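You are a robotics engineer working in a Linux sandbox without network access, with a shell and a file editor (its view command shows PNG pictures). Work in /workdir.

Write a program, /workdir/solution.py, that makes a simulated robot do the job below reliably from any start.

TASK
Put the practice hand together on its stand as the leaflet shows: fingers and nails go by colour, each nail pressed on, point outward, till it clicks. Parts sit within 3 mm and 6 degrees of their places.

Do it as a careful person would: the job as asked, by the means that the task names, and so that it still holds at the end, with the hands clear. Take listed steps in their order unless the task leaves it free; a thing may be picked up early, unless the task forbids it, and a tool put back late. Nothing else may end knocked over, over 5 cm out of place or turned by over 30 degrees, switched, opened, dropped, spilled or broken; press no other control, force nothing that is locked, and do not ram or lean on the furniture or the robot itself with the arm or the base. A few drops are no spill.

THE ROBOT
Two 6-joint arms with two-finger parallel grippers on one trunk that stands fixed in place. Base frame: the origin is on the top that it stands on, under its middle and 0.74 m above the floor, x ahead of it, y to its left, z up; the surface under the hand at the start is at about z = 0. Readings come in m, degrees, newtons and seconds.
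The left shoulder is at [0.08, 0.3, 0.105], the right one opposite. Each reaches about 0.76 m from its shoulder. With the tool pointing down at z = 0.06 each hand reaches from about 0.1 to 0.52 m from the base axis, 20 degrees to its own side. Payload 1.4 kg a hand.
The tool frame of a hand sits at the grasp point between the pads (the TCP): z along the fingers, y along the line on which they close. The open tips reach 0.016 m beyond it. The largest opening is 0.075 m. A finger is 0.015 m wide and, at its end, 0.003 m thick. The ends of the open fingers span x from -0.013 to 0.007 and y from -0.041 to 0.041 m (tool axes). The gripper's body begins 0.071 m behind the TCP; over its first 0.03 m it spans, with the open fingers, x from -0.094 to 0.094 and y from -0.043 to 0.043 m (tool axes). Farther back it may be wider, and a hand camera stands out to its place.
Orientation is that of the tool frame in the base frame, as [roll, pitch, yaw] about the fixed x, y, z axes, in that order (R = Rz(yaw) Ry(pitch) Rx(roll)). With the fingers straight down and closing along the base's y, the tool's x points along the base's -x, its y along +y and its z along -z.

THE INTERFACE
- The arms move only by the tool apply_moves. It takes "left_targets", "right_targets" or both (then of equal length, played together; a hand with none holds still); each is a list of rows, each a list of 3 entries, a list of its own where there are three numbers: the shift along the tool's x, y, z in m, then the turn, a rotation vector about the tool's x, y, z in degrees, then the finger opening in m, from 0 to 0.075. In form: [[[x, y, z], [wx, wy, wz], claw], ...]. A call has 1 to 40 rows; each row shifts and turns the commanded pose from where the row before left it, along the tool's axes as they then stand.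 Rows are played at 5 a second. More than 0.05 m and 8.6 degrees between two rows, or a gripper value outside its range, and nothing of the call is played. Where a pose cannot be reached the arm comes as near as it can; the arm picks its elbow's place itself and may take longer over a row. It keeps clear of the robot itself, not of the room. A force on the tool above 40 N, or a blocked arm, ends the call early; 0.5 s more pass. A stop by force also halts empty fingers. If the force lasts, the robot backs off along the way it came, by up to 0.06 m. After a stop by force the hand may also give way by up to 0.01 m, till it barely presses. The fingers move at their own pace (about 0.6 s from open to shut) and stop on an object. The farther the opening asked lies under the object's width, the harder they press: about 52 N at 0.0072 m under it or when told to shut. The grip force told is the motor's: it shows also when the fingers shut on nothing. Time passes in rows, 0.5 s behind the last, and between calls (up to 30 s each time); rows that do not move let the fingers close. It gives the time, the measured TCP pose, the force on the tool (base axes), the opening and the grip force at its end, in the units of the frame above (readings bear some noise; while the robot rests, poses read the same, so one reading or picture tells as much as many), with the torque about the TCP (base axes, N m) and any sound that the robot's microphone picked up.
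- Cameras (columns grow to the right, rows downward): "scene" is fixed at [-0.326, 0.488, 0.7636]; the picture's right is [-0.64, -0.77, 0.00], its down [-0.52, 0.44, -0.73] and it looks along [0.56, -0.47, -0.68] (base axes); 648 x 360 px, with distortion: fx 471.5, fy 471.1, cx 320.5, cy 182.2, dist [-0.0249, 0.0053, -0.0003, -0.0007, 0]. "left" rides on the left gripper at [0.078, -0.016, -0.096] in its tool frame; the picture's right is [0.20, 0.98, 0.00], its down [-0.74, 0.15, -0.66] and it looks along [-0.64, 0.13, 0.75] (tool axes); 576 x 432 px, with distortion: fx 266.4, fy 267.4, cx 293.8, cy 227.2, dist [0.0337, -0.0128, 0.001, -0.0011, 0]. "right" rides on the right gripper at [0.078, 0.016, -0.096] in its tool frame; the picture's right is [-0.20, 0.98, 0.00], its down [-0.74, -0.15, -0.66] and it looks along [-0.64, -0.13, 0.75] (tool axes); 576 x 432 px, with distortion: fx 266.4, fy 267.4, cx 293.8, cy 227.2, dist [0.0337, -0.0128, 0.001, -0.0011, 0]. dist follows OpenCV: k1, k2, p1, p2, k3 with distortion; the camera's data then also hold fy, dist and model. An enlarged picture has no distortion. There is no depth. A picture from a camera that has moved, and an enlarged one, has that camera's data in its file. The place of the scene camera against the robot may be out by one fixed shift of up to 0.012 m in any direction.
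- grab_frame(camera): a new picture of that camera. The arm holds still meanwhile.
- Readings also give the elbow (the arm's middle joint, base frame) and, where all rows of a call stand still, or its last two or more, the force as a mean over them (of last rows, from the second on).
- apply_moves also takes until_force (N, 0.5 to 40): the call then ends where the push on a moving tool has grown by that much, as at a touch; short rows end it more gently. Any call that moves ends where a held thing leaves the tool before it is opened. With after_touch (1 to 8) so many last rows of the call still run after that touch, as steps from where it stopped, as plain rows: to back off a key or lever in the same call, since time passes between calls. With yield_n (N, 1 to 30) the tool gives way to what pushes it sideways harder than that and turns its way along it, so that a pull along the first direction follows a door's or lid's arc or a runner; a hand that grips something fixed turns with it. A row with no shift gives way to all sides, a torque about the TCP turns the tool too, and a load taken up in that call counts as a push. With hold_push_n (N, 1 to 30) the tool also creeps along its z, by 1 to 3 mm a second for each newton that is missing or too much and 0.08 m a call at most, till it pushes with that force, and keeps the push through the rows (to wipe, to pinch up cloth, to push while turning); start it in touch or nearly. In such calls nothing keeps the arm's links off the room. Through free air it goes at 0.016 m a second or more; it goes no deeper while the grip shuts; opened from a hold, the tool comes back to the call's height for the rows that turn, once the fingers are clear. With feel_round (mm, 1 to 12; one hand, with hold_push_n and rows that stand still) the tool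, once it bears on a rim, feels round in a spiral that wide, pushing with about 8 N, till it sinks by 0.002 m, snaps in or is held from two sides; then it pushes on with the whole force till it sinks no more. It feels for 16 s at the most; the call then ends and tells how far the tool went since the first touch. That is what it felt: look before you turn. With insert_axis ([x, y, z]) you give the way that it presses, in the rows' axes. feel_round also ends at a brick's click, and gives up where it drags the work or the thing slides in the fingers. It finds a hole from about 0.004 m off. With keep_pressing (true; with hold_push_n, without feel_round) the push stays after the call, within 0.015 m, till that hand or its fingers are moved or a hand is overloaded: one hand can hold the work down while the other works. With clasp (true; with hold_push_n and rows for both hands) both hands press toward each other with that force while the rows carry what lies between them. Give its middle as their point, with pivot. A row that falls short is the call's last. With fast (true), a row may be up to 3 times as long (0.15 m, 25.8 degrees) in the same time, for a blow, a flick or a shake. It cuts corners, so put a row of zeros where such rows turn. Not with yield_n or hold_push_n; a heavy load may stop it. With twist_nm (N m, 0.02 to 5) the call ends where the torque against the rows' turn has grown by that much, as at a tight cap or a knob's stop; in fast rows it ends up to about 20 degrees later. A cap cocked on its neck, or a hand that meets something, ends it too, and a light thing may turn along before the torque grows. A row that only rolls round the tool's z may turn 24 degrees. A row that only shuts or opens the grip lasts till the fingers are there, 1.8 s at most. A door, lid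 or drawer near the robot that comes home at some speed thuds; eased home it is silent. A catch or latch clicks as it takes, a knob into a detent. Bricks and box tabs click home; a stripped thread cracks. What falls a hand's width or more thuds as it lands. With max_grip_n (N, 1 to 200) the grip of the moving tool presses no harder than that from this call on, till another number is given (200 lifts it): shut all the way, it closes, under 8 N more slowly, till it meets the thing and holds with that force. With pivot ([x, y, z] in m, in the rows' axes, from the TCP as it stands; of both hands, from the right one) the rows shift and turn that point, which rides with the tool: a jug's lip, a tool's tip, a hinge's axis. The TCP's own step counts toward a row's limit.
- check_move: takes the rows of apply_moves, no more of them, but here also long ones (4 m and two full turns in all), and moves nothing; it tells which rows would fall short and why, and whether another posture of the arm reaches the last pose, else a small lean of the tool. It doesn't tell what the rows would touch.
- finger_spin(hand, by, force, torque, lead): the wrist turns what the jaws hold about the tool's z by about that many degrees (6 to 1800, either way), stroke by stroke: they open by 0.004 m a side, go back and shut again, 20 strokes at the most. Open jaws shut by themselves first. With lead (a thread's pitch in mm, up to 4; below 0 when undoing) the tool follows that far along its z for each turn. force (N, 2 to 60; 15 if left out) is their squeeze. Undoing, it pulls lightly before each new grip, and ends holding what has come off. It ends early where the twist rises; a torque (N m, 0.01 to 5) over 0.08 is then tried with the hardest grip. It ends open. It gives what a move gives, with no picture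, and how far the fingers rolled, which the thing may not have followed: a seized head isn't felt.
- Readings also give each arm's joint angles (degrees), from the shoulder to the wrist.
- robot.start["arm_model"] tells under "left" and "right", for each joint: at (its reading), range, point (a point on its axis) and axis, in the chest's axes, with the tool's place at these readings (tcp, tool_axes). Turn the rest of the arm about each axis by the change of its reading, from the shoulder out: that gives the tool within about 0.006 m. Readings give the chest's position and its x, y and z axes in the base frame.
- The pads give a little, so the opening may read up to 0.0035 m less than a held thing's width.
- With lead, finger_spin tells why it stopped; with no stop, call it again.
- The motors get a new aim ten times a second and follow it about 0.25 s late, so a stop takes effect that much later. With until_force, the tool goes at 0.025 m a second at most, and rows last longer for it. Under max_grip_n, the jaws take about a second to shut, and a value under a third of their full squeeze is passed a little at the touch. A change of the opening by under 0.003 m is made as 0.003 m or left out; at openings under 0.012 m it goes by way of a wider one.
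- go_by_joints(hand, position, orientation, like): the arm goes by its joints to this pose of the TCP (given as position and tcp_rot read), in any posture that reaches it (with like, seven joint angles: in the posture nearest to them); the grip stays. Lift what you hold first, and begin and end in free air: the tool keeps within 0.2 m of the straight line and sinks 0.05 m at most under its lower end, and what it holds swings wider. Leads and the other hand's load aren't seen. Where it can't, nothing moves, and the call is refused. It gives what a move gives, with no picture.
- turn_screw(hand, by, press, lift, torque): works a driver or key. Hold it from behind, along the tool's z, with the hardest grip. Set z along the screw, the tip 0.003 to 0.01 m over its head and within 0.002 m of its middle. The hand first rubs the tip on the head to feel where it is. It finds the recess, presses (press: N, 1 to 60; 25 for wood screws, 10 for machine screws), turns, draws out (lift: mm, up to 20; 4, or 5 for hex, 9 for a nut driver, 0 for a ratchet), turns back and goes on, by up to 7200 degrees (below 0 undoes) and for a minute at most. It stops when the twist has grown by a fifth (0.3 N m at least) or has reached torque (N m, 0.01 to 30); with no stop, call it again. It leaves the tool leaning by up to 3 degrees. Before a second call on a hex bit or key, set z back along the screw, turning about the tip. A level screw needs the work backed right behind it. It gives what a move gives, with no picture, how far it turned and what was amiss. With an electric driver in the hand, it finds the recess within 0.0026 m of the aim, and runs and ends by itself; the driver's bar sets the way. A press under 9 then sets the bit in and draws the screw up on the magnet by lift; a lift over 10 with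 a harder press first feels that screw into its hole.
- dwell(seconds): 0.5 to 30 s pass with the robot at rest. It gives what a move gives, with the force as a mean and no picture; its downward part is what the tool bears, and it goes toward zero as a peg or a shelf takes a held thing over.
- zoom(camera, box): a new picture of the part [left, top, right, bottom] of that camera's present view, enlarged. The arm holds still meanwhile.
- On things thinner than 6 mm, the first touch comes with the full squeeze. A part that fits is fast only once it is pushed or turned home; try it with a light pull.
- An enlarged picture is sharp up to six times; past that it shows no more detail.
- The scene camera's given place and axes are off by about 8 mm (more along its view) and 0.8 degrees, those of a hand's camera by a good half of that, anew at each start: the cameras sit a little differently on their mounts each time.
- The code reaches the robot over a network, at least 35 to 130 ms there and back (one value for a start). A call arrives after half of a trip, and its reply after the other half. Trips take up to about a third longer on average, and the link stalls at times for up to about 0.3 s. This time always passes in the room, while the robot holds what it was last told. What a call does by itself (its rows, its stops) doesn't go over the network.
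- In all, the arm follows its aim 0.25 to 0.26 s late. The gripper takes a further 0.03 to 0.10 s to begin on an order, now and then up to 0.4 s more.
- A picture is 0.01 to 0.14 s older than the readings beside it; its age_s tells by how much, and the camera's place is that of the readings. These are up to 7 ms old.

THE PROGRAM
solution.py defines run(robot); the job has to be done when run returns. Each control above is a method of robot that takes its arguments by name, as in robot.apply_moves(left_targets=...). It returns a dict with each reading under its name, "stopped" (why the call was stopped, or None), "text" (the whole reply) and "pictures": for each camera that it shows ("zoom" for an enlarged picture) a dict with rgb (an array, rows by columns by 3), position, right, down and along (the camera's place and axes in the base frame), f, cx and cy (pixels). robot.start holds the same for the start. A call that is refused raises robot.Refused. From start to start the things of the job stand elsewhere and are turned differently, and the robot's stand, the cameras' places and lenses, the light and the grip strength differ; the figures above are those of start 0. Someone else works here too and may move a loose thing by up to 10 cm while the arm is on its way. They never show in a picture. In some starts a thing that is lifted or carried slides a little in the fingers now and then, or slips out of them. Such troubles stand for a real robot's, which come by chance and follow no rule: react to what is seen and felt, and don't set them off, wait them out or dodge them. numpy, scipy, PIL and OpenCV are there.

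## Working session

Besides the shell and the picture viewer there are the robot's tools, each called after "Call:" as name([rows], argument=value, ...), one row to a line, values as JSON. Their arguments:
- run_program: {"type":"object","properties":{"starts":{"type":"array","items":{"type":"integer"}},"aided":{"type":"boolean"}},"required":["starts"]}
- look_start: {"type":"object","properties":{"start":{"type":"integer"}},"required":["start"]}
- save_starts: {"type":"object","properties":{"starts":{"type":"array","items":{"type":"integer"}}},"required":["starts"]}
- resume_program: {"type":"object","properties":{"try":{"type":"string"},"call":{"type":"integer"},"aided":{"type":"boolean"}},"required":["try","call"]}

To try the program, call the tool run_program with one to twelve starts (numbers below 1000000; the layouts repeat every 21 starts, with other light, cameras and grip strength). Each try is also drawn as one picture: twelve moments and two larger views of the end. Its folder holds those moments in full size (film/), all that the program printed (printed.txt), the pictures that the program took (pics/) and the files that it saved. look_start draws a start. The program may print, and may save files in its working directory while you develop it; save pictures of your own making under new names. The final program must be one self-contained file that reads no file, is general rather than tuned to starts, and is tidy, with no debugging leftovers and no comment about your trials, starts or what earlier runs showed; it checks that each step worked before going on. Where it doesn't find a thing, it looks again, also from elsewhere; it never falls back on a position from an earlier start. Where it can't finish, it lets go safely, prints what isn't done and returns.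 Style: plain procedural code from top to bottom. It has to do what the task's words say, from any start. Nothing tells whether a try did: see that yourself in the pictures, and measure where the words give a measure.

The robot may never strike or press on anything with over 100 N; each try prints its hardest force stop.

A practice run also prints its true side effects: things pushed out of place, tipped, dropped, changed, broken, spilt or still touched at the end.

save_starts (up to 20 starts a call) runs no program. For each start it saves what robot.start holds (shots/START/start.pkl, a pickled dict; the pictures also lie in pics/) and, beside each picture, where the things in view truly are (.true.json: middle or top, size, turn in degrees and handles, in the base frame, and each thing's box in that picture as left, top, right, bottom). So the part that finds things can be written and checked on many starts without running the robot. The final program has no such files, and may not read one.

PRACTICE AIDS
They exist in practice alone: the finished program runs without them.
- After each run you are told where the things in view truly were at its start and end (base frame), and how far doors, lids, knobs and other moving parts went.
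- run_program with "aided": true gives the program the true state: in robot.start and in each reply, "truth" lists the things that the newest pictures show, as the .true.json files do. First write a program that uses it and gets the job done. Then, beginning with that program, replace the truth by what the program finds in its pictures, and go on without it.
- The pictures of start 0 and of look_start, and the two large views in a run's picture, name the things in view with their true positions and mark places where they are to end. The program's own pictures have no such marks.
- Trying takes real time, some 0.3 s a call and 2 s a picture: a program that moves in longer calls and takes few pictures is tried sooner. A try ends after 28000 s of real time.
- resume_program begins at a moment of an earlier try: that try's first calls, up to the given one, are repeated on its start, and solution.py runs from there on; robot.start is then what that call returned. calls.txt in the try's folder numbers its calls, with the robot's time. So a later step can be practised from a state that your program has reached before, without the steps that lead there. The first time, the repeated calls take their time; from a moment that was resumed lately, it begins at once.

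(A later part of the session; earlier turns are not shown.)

View /workdir/v/a.png

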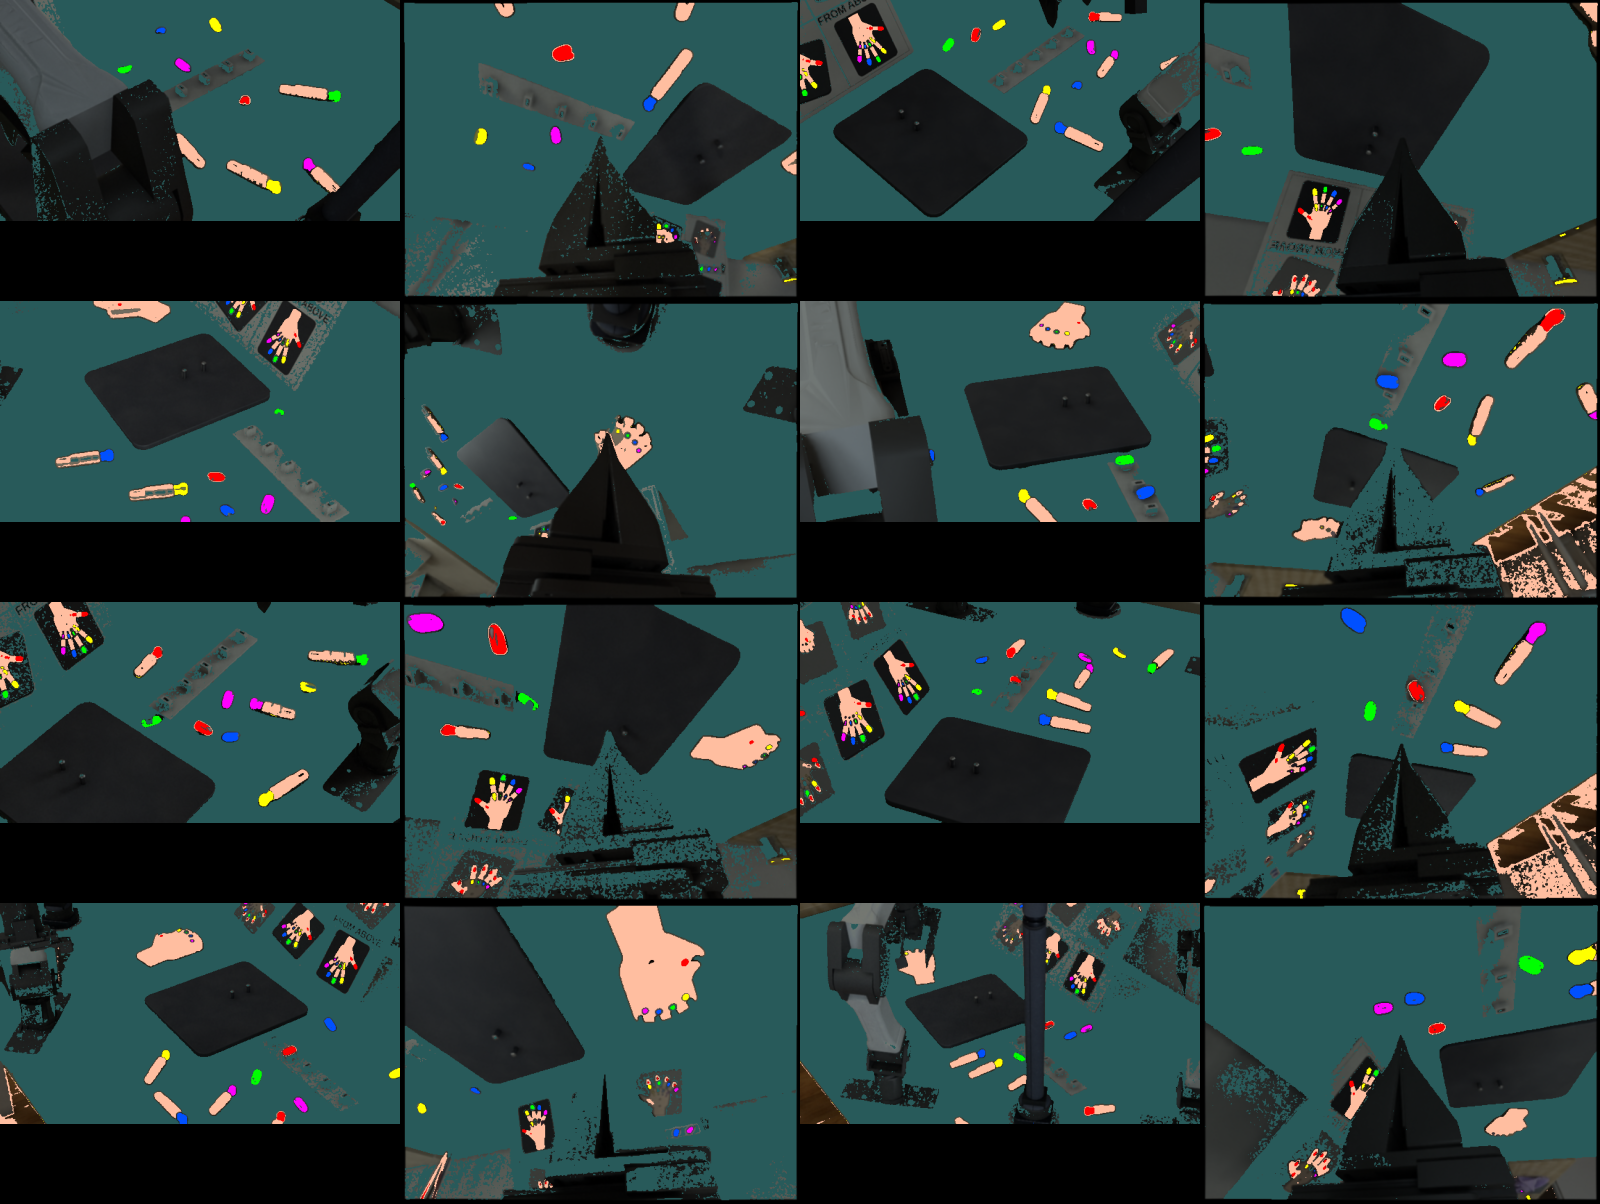

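```bash
cd /workdir && ls -la && cat dev.py && cat core.py && ls runs
```

```text
total 88
drwxr-xr-x  8 agent agent 4096 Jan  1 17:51 .
drwxr-xr-x 22 root  root  4096 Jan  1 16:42 ..
drwxr-xr-x  2 agent agent 4096 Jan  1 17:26 __pycache__
-rw-r--r--  1 agent agent 1935 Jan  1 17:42 cal1.py
-rw-r--r--  1 agent agent 3150 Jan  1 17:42 cal2.py
-rw-r--r--  1 agent agent  935 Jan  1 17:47 col1.py
-rw-r--r--  1 agent agent 2720 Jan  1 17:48 core.py
-rw-r--r--  1 agent agent 5657 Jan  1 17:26 dev.py
-rw-r--r--  1 agent agent  533 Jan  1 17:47 g1.py
-rw-r--r--  1 agent agent 2976 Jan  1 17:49 g2.py
-rw-r--r--  1 agent agent  916 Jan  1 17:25 kin.py
-rw-r--r--  1 agent agent 1039 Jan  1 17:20 ls2.py
-rw-r--r--  1 agent agent  804 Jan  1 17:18 ls_truth.py
-rw-r--r--  1 agent agent  805 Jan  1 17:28 mont.py
drwxr-xr-x  2 agent agent 4096 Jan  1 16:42 pics
drwxr-xr-x 18 agent agent 4096 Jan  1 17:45 runs
drwxr-xr-x 46 agent agent 4096 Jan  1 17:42 shots
-rw-r--r--  1 agent agent 1315 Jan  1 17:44 solution.py
drwxr-xr-x  3 agent agent 4096 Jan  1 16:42 start0
-rw-r--r--  1 agent agent 1579 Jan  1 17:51 sv1.py
drwxr-xr-x  2 agent agent 4096 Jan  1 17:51 v
import numpy as np, pickle, time, cv2
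from scipy.spatial.transform import Rotation as Rot
np.set_printoptions(precision=4,suppress=True,linewidth=200)
BASE={'left':np.array([0.06,0.3,0.105]),'right':np.array([0.06,-0.3,0.105])}
R0=np.array([[0,0,1],[0,1,0],[-1,0,0.]])
TCP=np.array([0.044,0,0.1663])
LO=np.radians([-148,-88,2,-88,-88,-118]);HI=np.radians([148,118,175,88,88,118])
L1=0.264;L2=np.hypot(.245,.06);OFF=np.arctan2(.06,.245)
def rx(a):c,s=np.cos(a),np.sin(a);return np.array([[1,0,0],[0,c,-s],[0,s,c]])
def ry(a):c,s=np.cos(a),np.sin(a);return np.array([[c,0,s],[0,1,0],[-s,0,c]])
def rz(a):c,s=np.cos(a),np.sin(a);return np.array([[c,-s,0],[s,c,0],[0,0,1]])
def fk(h,q):
    A=rz(q[0]);p=BASE[h]+A@[0.02,0,0]
    p=p+A@ry(q[1])@[0,0,L1]
    p=p+A@ry(q[1]+q[2]-np.pi/2)@[.245,0,.06]
    B=A@ry(q[1]+q[2]+q[3]-np.pi/2);p=p+B@[.074,0,0]
    R=B@rz(-q[4])@rx(q[5])@R0
    return p+R@TCP,R
def ik(h,p,R,margin=0.02):
    W=p-R@TCP-BASE[h];q1=np.arctan2(W[1],W[0])
    M=rz(-q1)@R@R0.T
    b=np.arcsin(np.clip(-M[1,0],-1,1));a=np.arctan2(-M[2,0],M[0,0]);c=np.arctan2(-M[1,2],M[1,1])
    if a<-1.5:a+=2*np.pi
    r=np.hypot(W[0],W[1])-.02-.074*np.cos(a);z=W[2]+.074*np.sin(a)
    d=np.hypot(r,z);cs=(d*d-L1*L1-L2*L2)/(2*L1*L2)
    if abs(cs)>1:return None
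    e=np.arccos(cs);q2=np.arctan2(r,z)-np.arctan2(L2*np.sin(e),L1+L2*np.cos(e));q3=e+OFF
    q=np.array([q1,q2,q3,a+np.pi/2-q2-q3,b,c])
    if (q<LO+margin).any() or (q>HI-margin).any():return None
    return q
def joints(h,r):
    j=np.array(r[h+'_joint angles'])[[0,1,3,4,5,6]];j[4]-=90
    if h=='left':j[[0,4,5]]*=-1
    return np.radians(j)
def pose(h,r):
    return np.array(r[h+'_position']),Rot.from_euler('xyz',r[h+'_tcp_rot'],degrees=True).as_matrix()
DOWN=np.diag([-1.,1,-1])
def orient(yaw,tilt=0,side=0):
    "yaw: direction (deg) the camera looks; tilt>0 swings the tips that way"
    return rz(np.radians(yaw))@ry(-np.radians(tilt))@rx(np.radians(side))@DOWN
CAM={'left':(np.array([.078,-.016,-.096]),np.array([[.2,.98,0],[-.74,.15,-.66],[-.64,.13,.75]]).T),
     'right':(np.array([.078,.016,-.096]),np.array([[-.2,.98,0],[-.74,-.15,-.66],[-.64,-.13,.75]]).T)}
class Dev:
    def __init__(s,robot):
        s.r=robot;s.last=robot.start;s.cmd={h:pose(h,robot.start) for h in BASE};s.grip={h:robot.start[h+'_opening'] for h in BASE};s.log=[];s.n=0
        s.grip={h:min(.075,max(0,g)) for h,g in s.grip.items()}
        s.truth={}
        s.note(robot.start)
    def note(s,r):
        if 'left_position' in r:s.last=r
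        t=r.get('truth')
        if t:
            for o in (t['things'] if isinstance(t,dict) else t):s.truth[o['name']]=o
        return r
    def rows(s,h,path,g):
        p0,Ra=s.cmd[h];rows=[]
        for p,R in path:
            w=Rot.from_matrix(Ra.T@R).as_rotvec()
            rows.append([list(map(float,Ra.T@(p-p0))),list(map(float,np.degrees(w))),float(g)]);p0,Ra=p,R
        return rows
    def play(s,h,path,g=None,**kw):
        if g is not None:s.grip[h]=g
        for i in range(0,len(path),40):
            part=path[i:i+40]
            r=s.note(s.r.apply_moves(**{h+'_targets':s.rows(h,part,s.grip[h])},**kw));s.cmd[h]=part[-1]
            if r['stopped']:
                print('STOP',r['stopped']);s.cmd[h]=pose(h,r);break
        return r
    def line(s,h,p,R=None,g=None,step=.03,hold=0,**kw):
        p0,Ra=s.cmd[h];p=np.array(p,float);R=Ra if R is None else R
        w=Rot.from_matrix(Ra.T@R).as_rotvec()
        n=int(max(1,np.ceil(np.linalg.norm(p-p0)/step),np.ceil(np.degrees(np.linalg.norm(w))/8)))
        path=[(p0+(p-p0)*k/n,Ra@Rot.from_rotvec(w*k/n).as_matrix()) for k in range(1,n+1)]+[(p,R)]*hold
        return s.play(h,path,g,**kw)
    def jmove(s,h,p,R,g=None,hold=1):
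        q1=ik(h,np.array(p,float),R)
        if q1 is None:print('no ik',p);return None
        q0=ik(h,*s.cmd[h],margin=-.1)
        if q0 is None:q0=joints(h,s.last)
        for n in range(1,200):
            path=[s.cmd[h]]+[fk(h,q0+(q1-q0)*k/n) for k in range(1,n+1)]
            if all(np.linalg.norm(a[0]-b[0])<.04 and Rot.from_matrix(a[1].T@b[1]).magnitude()<np.radians(8.3) for a,b in zip(path,path[1:])):break
        return s.play(h,path[1:]+[path[-1]]*hold,g)
    def shot(s,cam,box=None,tag=''):
        r=s.note(s.r.grab_frame(camera=cam) if box is None else s.r.zoom(camera=cam,box=[int(round(b)) for b in box]))
        pic=r['pictures'][cam if box is None else 'zoom']
        rec=dict(pic=pic,cam=cam,box=box,tag=tag,read={k:v for k,v in s.last.items() if k not in('pictures','text','truth','arm_model')},truth=dict(s.truth),cmd=dict(s.cmd))
        s.n+=1;pickle.dump(rec,open('rec_%03d.pkl'%s.n,'wb'));cv2.imwrite('rec_%03d_%s.png'%(s.n,tag),pic['rgb'][:,:,::-1])
        return pic
    def campose(s,h):
        p,R=pose(h,s.last);return p+R@CAM[h][0],R@CAM[h][1]
    def zoomat(s,cam,pt,k,tag='',c=None):
        if cam=='scene':
            pic=s.r.start['pictures']['scene'];C=pic['position'];R=np.array([pic['right'],pic['down'],pic['along']]).T
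        else:
            pic=s.r.start['pictures'][cam];C,R=s.campose(cam)
        v=R.T@(np.array(pt)-C);u=pic['cx']+pic['f']*v[0]/v[2];w=pic['cy']+pic['f']*v[1]/v[2]
        H,W=pic['rgb'].shape[:2];a=W/k/2;b=H/k/2
        u=np.clip(u,a,W-a);w=np.clip(w,b,H-b)
        return s.shot(cam,[u-a,w-b,u+a,w+b],tag)
    def view(s,h,pt,yaw,tilt,dist,up=20,g=None):
        "put the camera so that pt is seen `up` degrees above the optical axis at this distance"
        R=orient(yaw,tilt);Rc=R@CAM[h][1]
        C=np.array(pt)-dist*Rc@[0,-np.sin(np.radians(up)),np.cos(np.radians(up))]
        p=C-R@CAM[h][0]
        if p[2]<.03:print('low',p);return None
        return s.jmove(h,p,R,g)
import numpy as np, cv2, pickle, glob
from types import SimpleNamespace as Record
from scipy.spatial.transform import Rotation
from scipy.optimize import least_squares
np.set_printoptions(precision=4,suppress=True,linewidth=200)
def frame(R=np.eye(3),p=(0,0,0)):
    T=np.eye(4);T[:3,:3]=R;T[:3,3]=p;return T
def inv(T):return frame(T[:3,:3].T,-T[:3,:3].T@T[:3,3])
def carry(T,P):return np.asarray(P,float)@T[:3,:3].T+T[:3,3]
def turn(w):return cv2.Rodrigues(np.asarray(w,float))[0]
def nudge(T,v):return T@frame(turn(v[3:]),v[:3])
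def project(view,P):
    c=carry(inv(view.T),P);return c[...,:2]/c[...,2:]*view.f+view.c
def sample(img,uv):
    s=uv.shape[:-1];m=uv.reshape(-1,2).astype(np.float32);n=len(m);m=np.vstack([m,np.zeros((-n%256,2),np.float32)]).reshape(-1,256,2)
    o=cv2.remap(img,m,None,cv2.INTER_LINEAR,borderMode=cv2.BORDER_REPLICATE)
    return o.reshape((-1,)+img.shape[2:])[:n].reshape(s+img.shape[2:])
def edges(img,uv,n,reach):
    s=np.arange(-reach-1,reach+1.1,.5);t=n[:,::-1]*[1,-1]
    prof=sum(sample(img,uv[:,None]+k*t[:,None]+s[None,:,None]*n[:,None]) for k in (-1.5,0,1.5))/3
    g=prof[:,2:]-prof[:,:-2];s=s[1:-1]
    g=np.linalg.norm(g,axis=2) if g.ndim==3 else np.abs(g)
    i=np.clip(np.argmax(g*np.exp(-.5*(s/reach/.9)**2),1),1,len(s)-2);k=np.arange(len(uv))
    a,b,c=g[k,i-1],g[k,i],g[k,i+1]
    return s[i]+.25*np.clip((a-c)/np.minimum(a-2*b+c,-1e-6),-2,2),b
MOUNT={'left':frame(turn([-.5993,-.4878,1.304]),[.0783,-.0163,-.0958]),'right':frame(turn([-.5993,-.4878,1.304]),[.0783,.0163,-.0958])}
_m=np.diag([1.,-1,1]);MOUNT['right'][:3,:3]=_m@MOUNT['left'][:3,:3]@np.diag([-1.,1,1])
def load(f):
    r=pickle.load(open(f,'rb'));p=r['pic'];rgb=p['rgb']
    if 'dist' in p:
        K=np.array([[p['f'],0,p['cx']],[0,p['fy'],p['cy']],[0,0,1]]);K2=K.copy();K2[1,1]=p['f'];rgb=cv2.undistort(rgb,K,p['dist'],None,K2)
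    u,_,vt=np.linalg.svd(np.array([p['right'],p['down'],p['along']]).T)
    return Record(rgb=rgb,img=cv2.GaussianBlur(rgb.astype(np.float32)/255,(0,0),.7),f=p['f'],c=np.array([p['cx'],p['cy']]),T=frame(u@vt,p['position']),cam=r['cam'],read=r['read'],tag=r['tag'],truth=r['truth'],file=f)
def views(run,tag=None):
    fs=sorted(glob.glob(f'runs/{run}/rec_*.png'))
    return [load(f.rsplit('_',1)[0]+'.pkl') for f in fs if tag is None or f.rsplit('_',1)[1][:-4] in tag.split(',')]
def draw(view,pts,col=(0,255,255),im=None,k=2,gamma=.7):
    if im is None:im=cv2.resize((255*(view.rgb[:,:,::-1]/255.)**gamma).astype(np.uint8),None,fx=k,fy=k,interpolation=cv2.INTER_CUBIC)
    for u in np.reshape(pts,(-1,2)):
        if np.isfinite(u).all() and abs(u).max()<1e4:cv2.circle(im,(int(round((u[0]+.5)*k*8-4)),int(round((u[1]+.5)*k*8-4))),8,col,-1,cv2.LINE_AA,3)
    return im
002_start1
004_start1
005_start0
006_start0
007_start0
008_start0
009_start20
009_start41
011_start0
011_start108
011_start13
011_start2
011_start20
011_start4
011_start416
011_start9
```

```bash
cd /workdir && cat cal2.py && cat g2.py && cat sv1.py && cat ls2.py && cat solution.py
```

```text
from dev import *
from scipy.optimize import least_squares
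import sys
CP=np.array([.0783,-.0163,-.0958]);CR=Rot.from_rotvec([-.5993,-.4878,1.304]).as_matrix()
def frames(h,q):
    A=rz(q[0]);p1=BASE[h];p2=p1+A@[0.02,0,0]
    p3=p2+A@ry(q[1])@[0,0,L1]
    p4=p3+A@ry(q[1]+q[2]-np.pi/2)@[.245,0,.06]
    B=A@ry(q[1]+q[2]+q[3]-np.pi/2);p5=p4+B@[.074,0,0]
    R=B@rz(-q[4])@rx(q[5])@R0
    return [p1,p2,p3,p4,p5,p5],[np.array([0,0,1.]),A[:,1],A[:,1],A[:,1],-B[:,2],R[:,2]],R
def tau(h,q):
    P,Ax,R=frames(h,q)
    ms=[(1,1.47,(P[1]+P[2])/2),(2,.98,(P[2]+P[3])/2),(3,.47,P[3]+.8*(P[4]-P[3])),(4,.40,P[4]+R@[0,0,.01]),(5,.5,P[4]+R@[0.005,0,.08])]
    return np.array([sum(Ax[j]@np.cross(c-P[j],[0,0,-9.81*m]) for k,m,c in ms if k>=j) for j in range(6)])
names=['red','yellow','green','blue','purple']
def fit(run,mode):
    data=pickle.load(open(f'v/{run}.pkl','rb'))
    prev=None
    for x in data:
        R=x['Rc']@CR.T;u,_,vt=np.linalg.svd(R);R=u@vt;x['q']=ik('left',x['C']-R@CP,R,-1);x['tau']=tau('left',x['q'])
        x['dir']=np.sign(x['q']-prev) if prev is not None else np.zeros(6);prev=x['q']
    # init points
    X=[]
    for c in names:
        A=np.zeros((3,3));b=np.zeros(3)
        for x in data:
            if c in x['d']:
                f,cx,cy=x['K'];v=x['Rc']@np.r_[(x['d'][c]-[cx,cy])/f,1];v/=np.linalg.norm(v);M=np.eye(3)-np.outer(v,v);A+=M;b+=M@x['C']
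        X.append(np.linalg.solve(A,b))
    X=np.array(X)
    def res(v,full=False):
        off=v[:6];cm=v[6:12];P=v[12:27].reshape(5,3);k=v[27:33];bl=v[33:39];bd=v[39:45];out=[];per=[]
        for x in data:
            q=x['q']+off
            if 'k' in mode:q=q+k*x['tau']
            if 'b' in mode:q=q+bl*np.tanh(x['tau']/.03)
            if 'd' in mode and x['tag']=='palm':q=q+bd*x['dir']
            p,R=fk('left',q);C=p+R@(CP+cm[:3]);Rc=R@CR@Rot.from_rotvec(cm[3:]).as_matrix();e=[]
            for i,c in enumerate(names):
                if c in x['d']:
                    f,cx,cy=x['K'];w=Rc.T@(P[i]-C);e.append((w[:2]/w[2]-(x['d'][c]-[cx,cy])/f)*200)
            per.append(np.array(e));out+=e
        if full:return per
        return np.r_[np.ravel(out),off/.05*.2,cm[:3]/.01*.2,cm[3:]/.01*.2,k/.05*.2,bl/.02*.2,bd/.02*.2]
    v=np.r_[np.zeros(12),X.ravel(),np.zeros(18)]
    e0=np.vstack(res(v,True))
    s=least_squares(res,v,loss='soft_l1',f_scale=.5,max_nfev=25);v=s.x;per=res(v,True);e=np.vstack(per)
    print(run,mode,'rms0',np.sqrt((e0**2).mean()).round(2),'rms',np.sqrt((e**2).mean()).round(2),'within',np.sqrt(np.mean(np.vstack([p-p.mean(0) for p in per])**2)).round(2))
    print('  off',np.degrees(v[:6]).round(2),'cam',(v[6:9]*1e3).round(1),np.degrees(v[9:12]).round(2));print('  k',np.degrees(v[27:33]).round(2),'bl',np.degrees(v[33:39]).round(2),'bd',np.degrees(v[39:45]).round(2),'z',v[12:27].reshape(5,3)[:,2])
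    return data,per,v
if __name__=='__main__':
  for run in ('009_start20','009_start41'):
    for mode in ('','k','kb','kbd'):data,per,v=fit(run,mode)
    print([ (x['tag'][4:],p.mean(0).round(1).tolist()) for x,p in zip(data,per)])
    print(np.array([x['tau'] for x in data]).mean(0),np.array([x['tau'] for x in data]).std(0))
from core import *
from mont import mont
# jaw outline: outer-far, kink, tip outer, tip inner, rear corner, hypotenuse-far  (x, t, z)
J0=np.array([[.0066,.0156,-.034],[.0065,.0105,-.022],[.0064,.0072,-.0137],[.0064,.005,-.003],[.0064,.0023,.0135],[.0053,0,.014],[-.0065,0,.012],[-.027,.001,-.011],[-.0485,.0018,-.035]])
N=[5,4,4,8,2,4,7,7]
def jaw(J,o):
    P=[];D=[]
    for s in (-1,1):
        V=J*[1,s,1]+[0,s*o/2,0]
        for a,b,n in zip(V,V[1:],N):
            P+= [a+(b-a)*(k+.5)/n for k in range(n)];D+=[(b-a)/np.linalg.norm(b-a)]*n
    return np.array(P),np.array(D)
def use(o,hand):
    seg=np.tile(np.repeat(range(8),N),2);s=np.repeat([-1,1],sum(N));cy=MOUNT[hand][1,3]
    return (seg<5)|((o>.03)&(s*(s*o/2-cy)>.012))
def pn(v,P,D):
    uv=project(v,P);t=project(v,P+D*1e-4)-uv;t/=np.linalg.norm(t,axis=1)[:,None];return uv,t[:,::-1]*[1,-1]
groups=[]
for run in sorted(glob.glob('runs/011_start*')):
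    V=views(run[5:],'tips')
    for h in ('left','right'):
        g=[v for v in V if v.cam==h]
        for v in g:v.o=v.read[h+'_opening'];v.img=np.sqrt(v.img)
        groups.append(Record(h=h,V=g,m=np.zeros(6),run=run))
J=J0.copy()
G=np.stack(np.meshgrid(*[np.arange(-.016,.0161,.0012)]*3),-1).reshape(-1,3)
for g in groups:
    sc=0
    for v in g.V:
        v.T=MOUNT[g.h];P,D=jaw(J,v.o);k=use(v.o,g.h);P,D=P[k][::2],D[k][::2];uv,n=pn(v,P,D)
        b=cv2.GaussianBlur(v.img.mean(2),(0,0),2.5);gr=np.dstack([cv2.Sobel(b,-1,1,0),cv2.Sobel(b,-1,0,1)])
        s=sample(gr,project(v,P[None]-G[:,None]));sc=sc+np.minimum(np.abs((s*n).sum(-1)),.15).sum(1)
    g.m[:3]=G[np.argmax(sc)]
def cam(g,m):
    M=MOUNT[g.h];return frame(M[:3,:3]@turn(m[3:]),M[:3,3]+m[:3])
for it,reach in enumerate((8,5,4,3,3,2,2)):
    obs=[]
    for gi,g in enumerate(groups):
        for v in g.V:
            v.T=cam(g,g.m);P,D=jaw(J,v.o);uv,n=pn(v,P,D);d,w=edges(v.img,uv,n,reach)
            k=use(v.o,g.h)&(w>.015)&(uv>3).all(1)&(uv<[572,428]).all(1);obs.append((gi,v,k,(uv+n*d[:,None])[k],n[k]))
    def res(x):
        Jx=x[:27].reshape(9,3);m=x[27:].reshape(-1,6);out=[]
        for gi,v,k,e,n in obs:
            v.T=cam(groups[gi],m[gi]);out.append(((project(v,jaw(Jx,v.o)[0][k])-e)*n).sum(1))
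        return np.r_[np.concatenate(out),(m/[.006,.006,.006,.006,.006,.006]).ravel()*.5,(Jx-J0).ravel()/.01,(Jx[[0,1,3,7,8],2]-J0[[0,1,3,7,8],2])*1e4,Jx[5,1]*1e4,(Jx[5,[0,2]]-[.006,.0145])*1e4]
    s=least_squares(res,np.r_[J.ravel(),np.ravel([g.m for g in groups])],loss='soft_l1',f_scale=.5,x_scale='jac',max_nfev=10);J=s.x[:27].reshape(9,3)
    for g,m in zip(groups,s.x[27:].reshape(-1,6)):g.m=m
    print(reach,np.median(np.abs(s.fun)))
print(J*1e3)
for g in groups:print(g.run,g.h,(g.m[:3]*1e3).round(1),np.degrees(g.m[3:]).round(2))
pickle.dump({(g.run[5:],g.h):g.m for g in groups},open('v/mounts.pkl','wb'))
ims=[]
for g in groups[2:8:2]:
    for v in g.V[:3:2]:
        v.T=cam(g,g.m);ims.append(draw(v,project(v,jaw(J,v.o)[0][use(v.o,g.h)])))
mont(ims,'v/a.png',2,750)
from core import *
from mont import mont
HUE={'red':358,'yellow':46,'green':143,'blue':219,'purple':277}
def table_gain(imgs):
    px=np.concatenate([i[::3,::3].reshape(-1,3) for i in imgs]);px=px[(px.max(1)<.93)&(px[:,1]>.25)]
    c=np.log(px[:,[0,2]]/px[:,1:2]+1e-3);c=c[(c.sum(1)<-.17)&(c[:,0]<.03)&(c>-.5).all(1)]
    m=np.median(c,0)
    return np.exp(np.array([-.14-m[0],0,-.16-m[1]])).astype(np.float32),m
def classify(img):
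    H,S,V=cv2.split(cv2.cvtColor(img,cv2.COLOR_RGB2HSV));out={}
    for c,h in HUE.items():
        dh=np.abs((H-h+180)%360-180)
        w,s={'red':(13,.5),'yellow':(11,.48),'green':(25,.38),'blue':(18,.45),'purple':(22,.35)}[c]
        out[c]=(dh<w)&(S>s)&(V>.14)
    out['skin']=(np.abs(H-21)<11)&(S>.22)&(S<.68)&(V>.2)&~out['red']&~out['yellow']
    out['table']=(np.abs(H-112)<50)&(S>.06)&(S<.33)&(V>.15)
    return out
if __name__=='__main__':
    ims=[]
    for run in sorted(glob.glob('runs/011_start*')):
        V=views(run[5:],'survey,tile,scene0')
        for cam in ('scene','left','right'):
            g=[v for v in V if v.cam==cam];gain,m=table_gain([v.img for v in g]);print(run,cam,m)
            if cam=='scene':v=g[5]
            else:v=g[len(g)//2]
            if cam==('left' if '13' not in run else 'right'):continue
            M=classify(v.img*gain);o=(v.img*gain*120).astype(np.uint8)
            for c,col in dict(red=(255,0,0),yellow=(255,255,0),green=(0,255,0),blue=(0,80,255),purple=(255,0,255),skin=(255,190,160),table=(40,90,90)).items():o[M[c]]=col
            ims.append(o[:,:,::-1])
    mont(ims,'v/a.png',4,400)
import json,pickle,numpy as np,cv2
for s in range(24):
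    t=json.load(open(f'shots/{s}/pics/000_scene.true.json'))
    d=pickle.load(open(f'shots/{s}/start.pkl','rb'))
    T={}
    for c in ('scene','left','right'):
        for o in json.load(open(f'shots/{s}/pics/000_{c}.true.json'))['things']: T[o['name']]=o
    def f(n):
        o=T.get(n)
        return 'none' if o is None else '%.2f,%.2f,%4d'%(o['centre'][0],o['centre'][1],o['yaw'])
    print(s,'stand',f('hand stand'),'palm',f('practice palm'),'leaf',f('leaflet'),'hold',f('tip holder'),'glass',f('tall glass'), d['left_position'],d['right_position'])
    print('     F',[ '%.2f,%.2f,%d,t%d'%(o['centre'][0],o['centre'][1],o['yaw'],o['tilt']) for n,o in T.items() if 'ball' in n])
    print('     N',[ '%.2f,%.2f,%.3f,%d,t%d'%(*o['centre'],o['yaw'],o['tilt']) for n,o in T.items() if 'nail' in n], [n for n in T if not any(k in n for k in('ball','nail','stand','palm','leaf','holder','glass','brush'))], set(tuple(o['size']) for n,o in T.items() if 'nail' in n or 'palm' in n))
import sys; sys.path.insert(0,'/workdir')
from dev import *
def run(robot):
    d=Dev(robot)
    d.shot('scene',None,'scene0')
    def jq(h,q,g=None,hold=2):
        q=np.radians(np.array(q,float))
        if h=='left':q[[0,4,5]]*=-1
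        return d.jmove(h,*fk(h,q),g,hold=hold)
    az={}
    for h in ('left','right'):
        az[h]=np.degrees(joints(h,robot.start)[0])*(-1 if h=='left' else 1)
        jq(h,[az[h],-25,105,80,0,0])
    for i in range(3):
        for j in range(3):
            d.shot('scene',[i*200,j*111,i*200+248,j*111+138],'tile')
    L=np.array(d.truth['leaflet']['centre'])
    for h in ('left','right'):
        jq(h,[50,-25,105,80,0,0])
        for g in (.075,.04,.016,0):
            d.line(h,d.cmd[h][0],None,g,hold=4)
            d.shot(h,[150,120,440,337],'tips')
        for q in ([30,-25,105,80,0,0],[55,-25,100,75,0,-40],[80,-25,105,85,10,30],[65,-5,90,85,-15,70],[50,5,80,80,15,-70],[45,15,80,80,0,10],[60,10,95,75,-10,-20],[35,-15,110,80,10,-60],[75,-20,115,75,-10,60],[50,20,65,75,0,30]):
            qq=np.radians(np.array(q,float))
            if h=='left':qq[[0,4,5]]*=-1
            p,R=fk(h,qq)
            if np.linalg.norm((p-L)[:2])<.3: continue
            jq(h,q,0.0)
            d.shot(h,None,'survey')
        jq(h,[50,-25,105,80,0,0]); jq(h,[az[h],-25,105,80,0,0])
```

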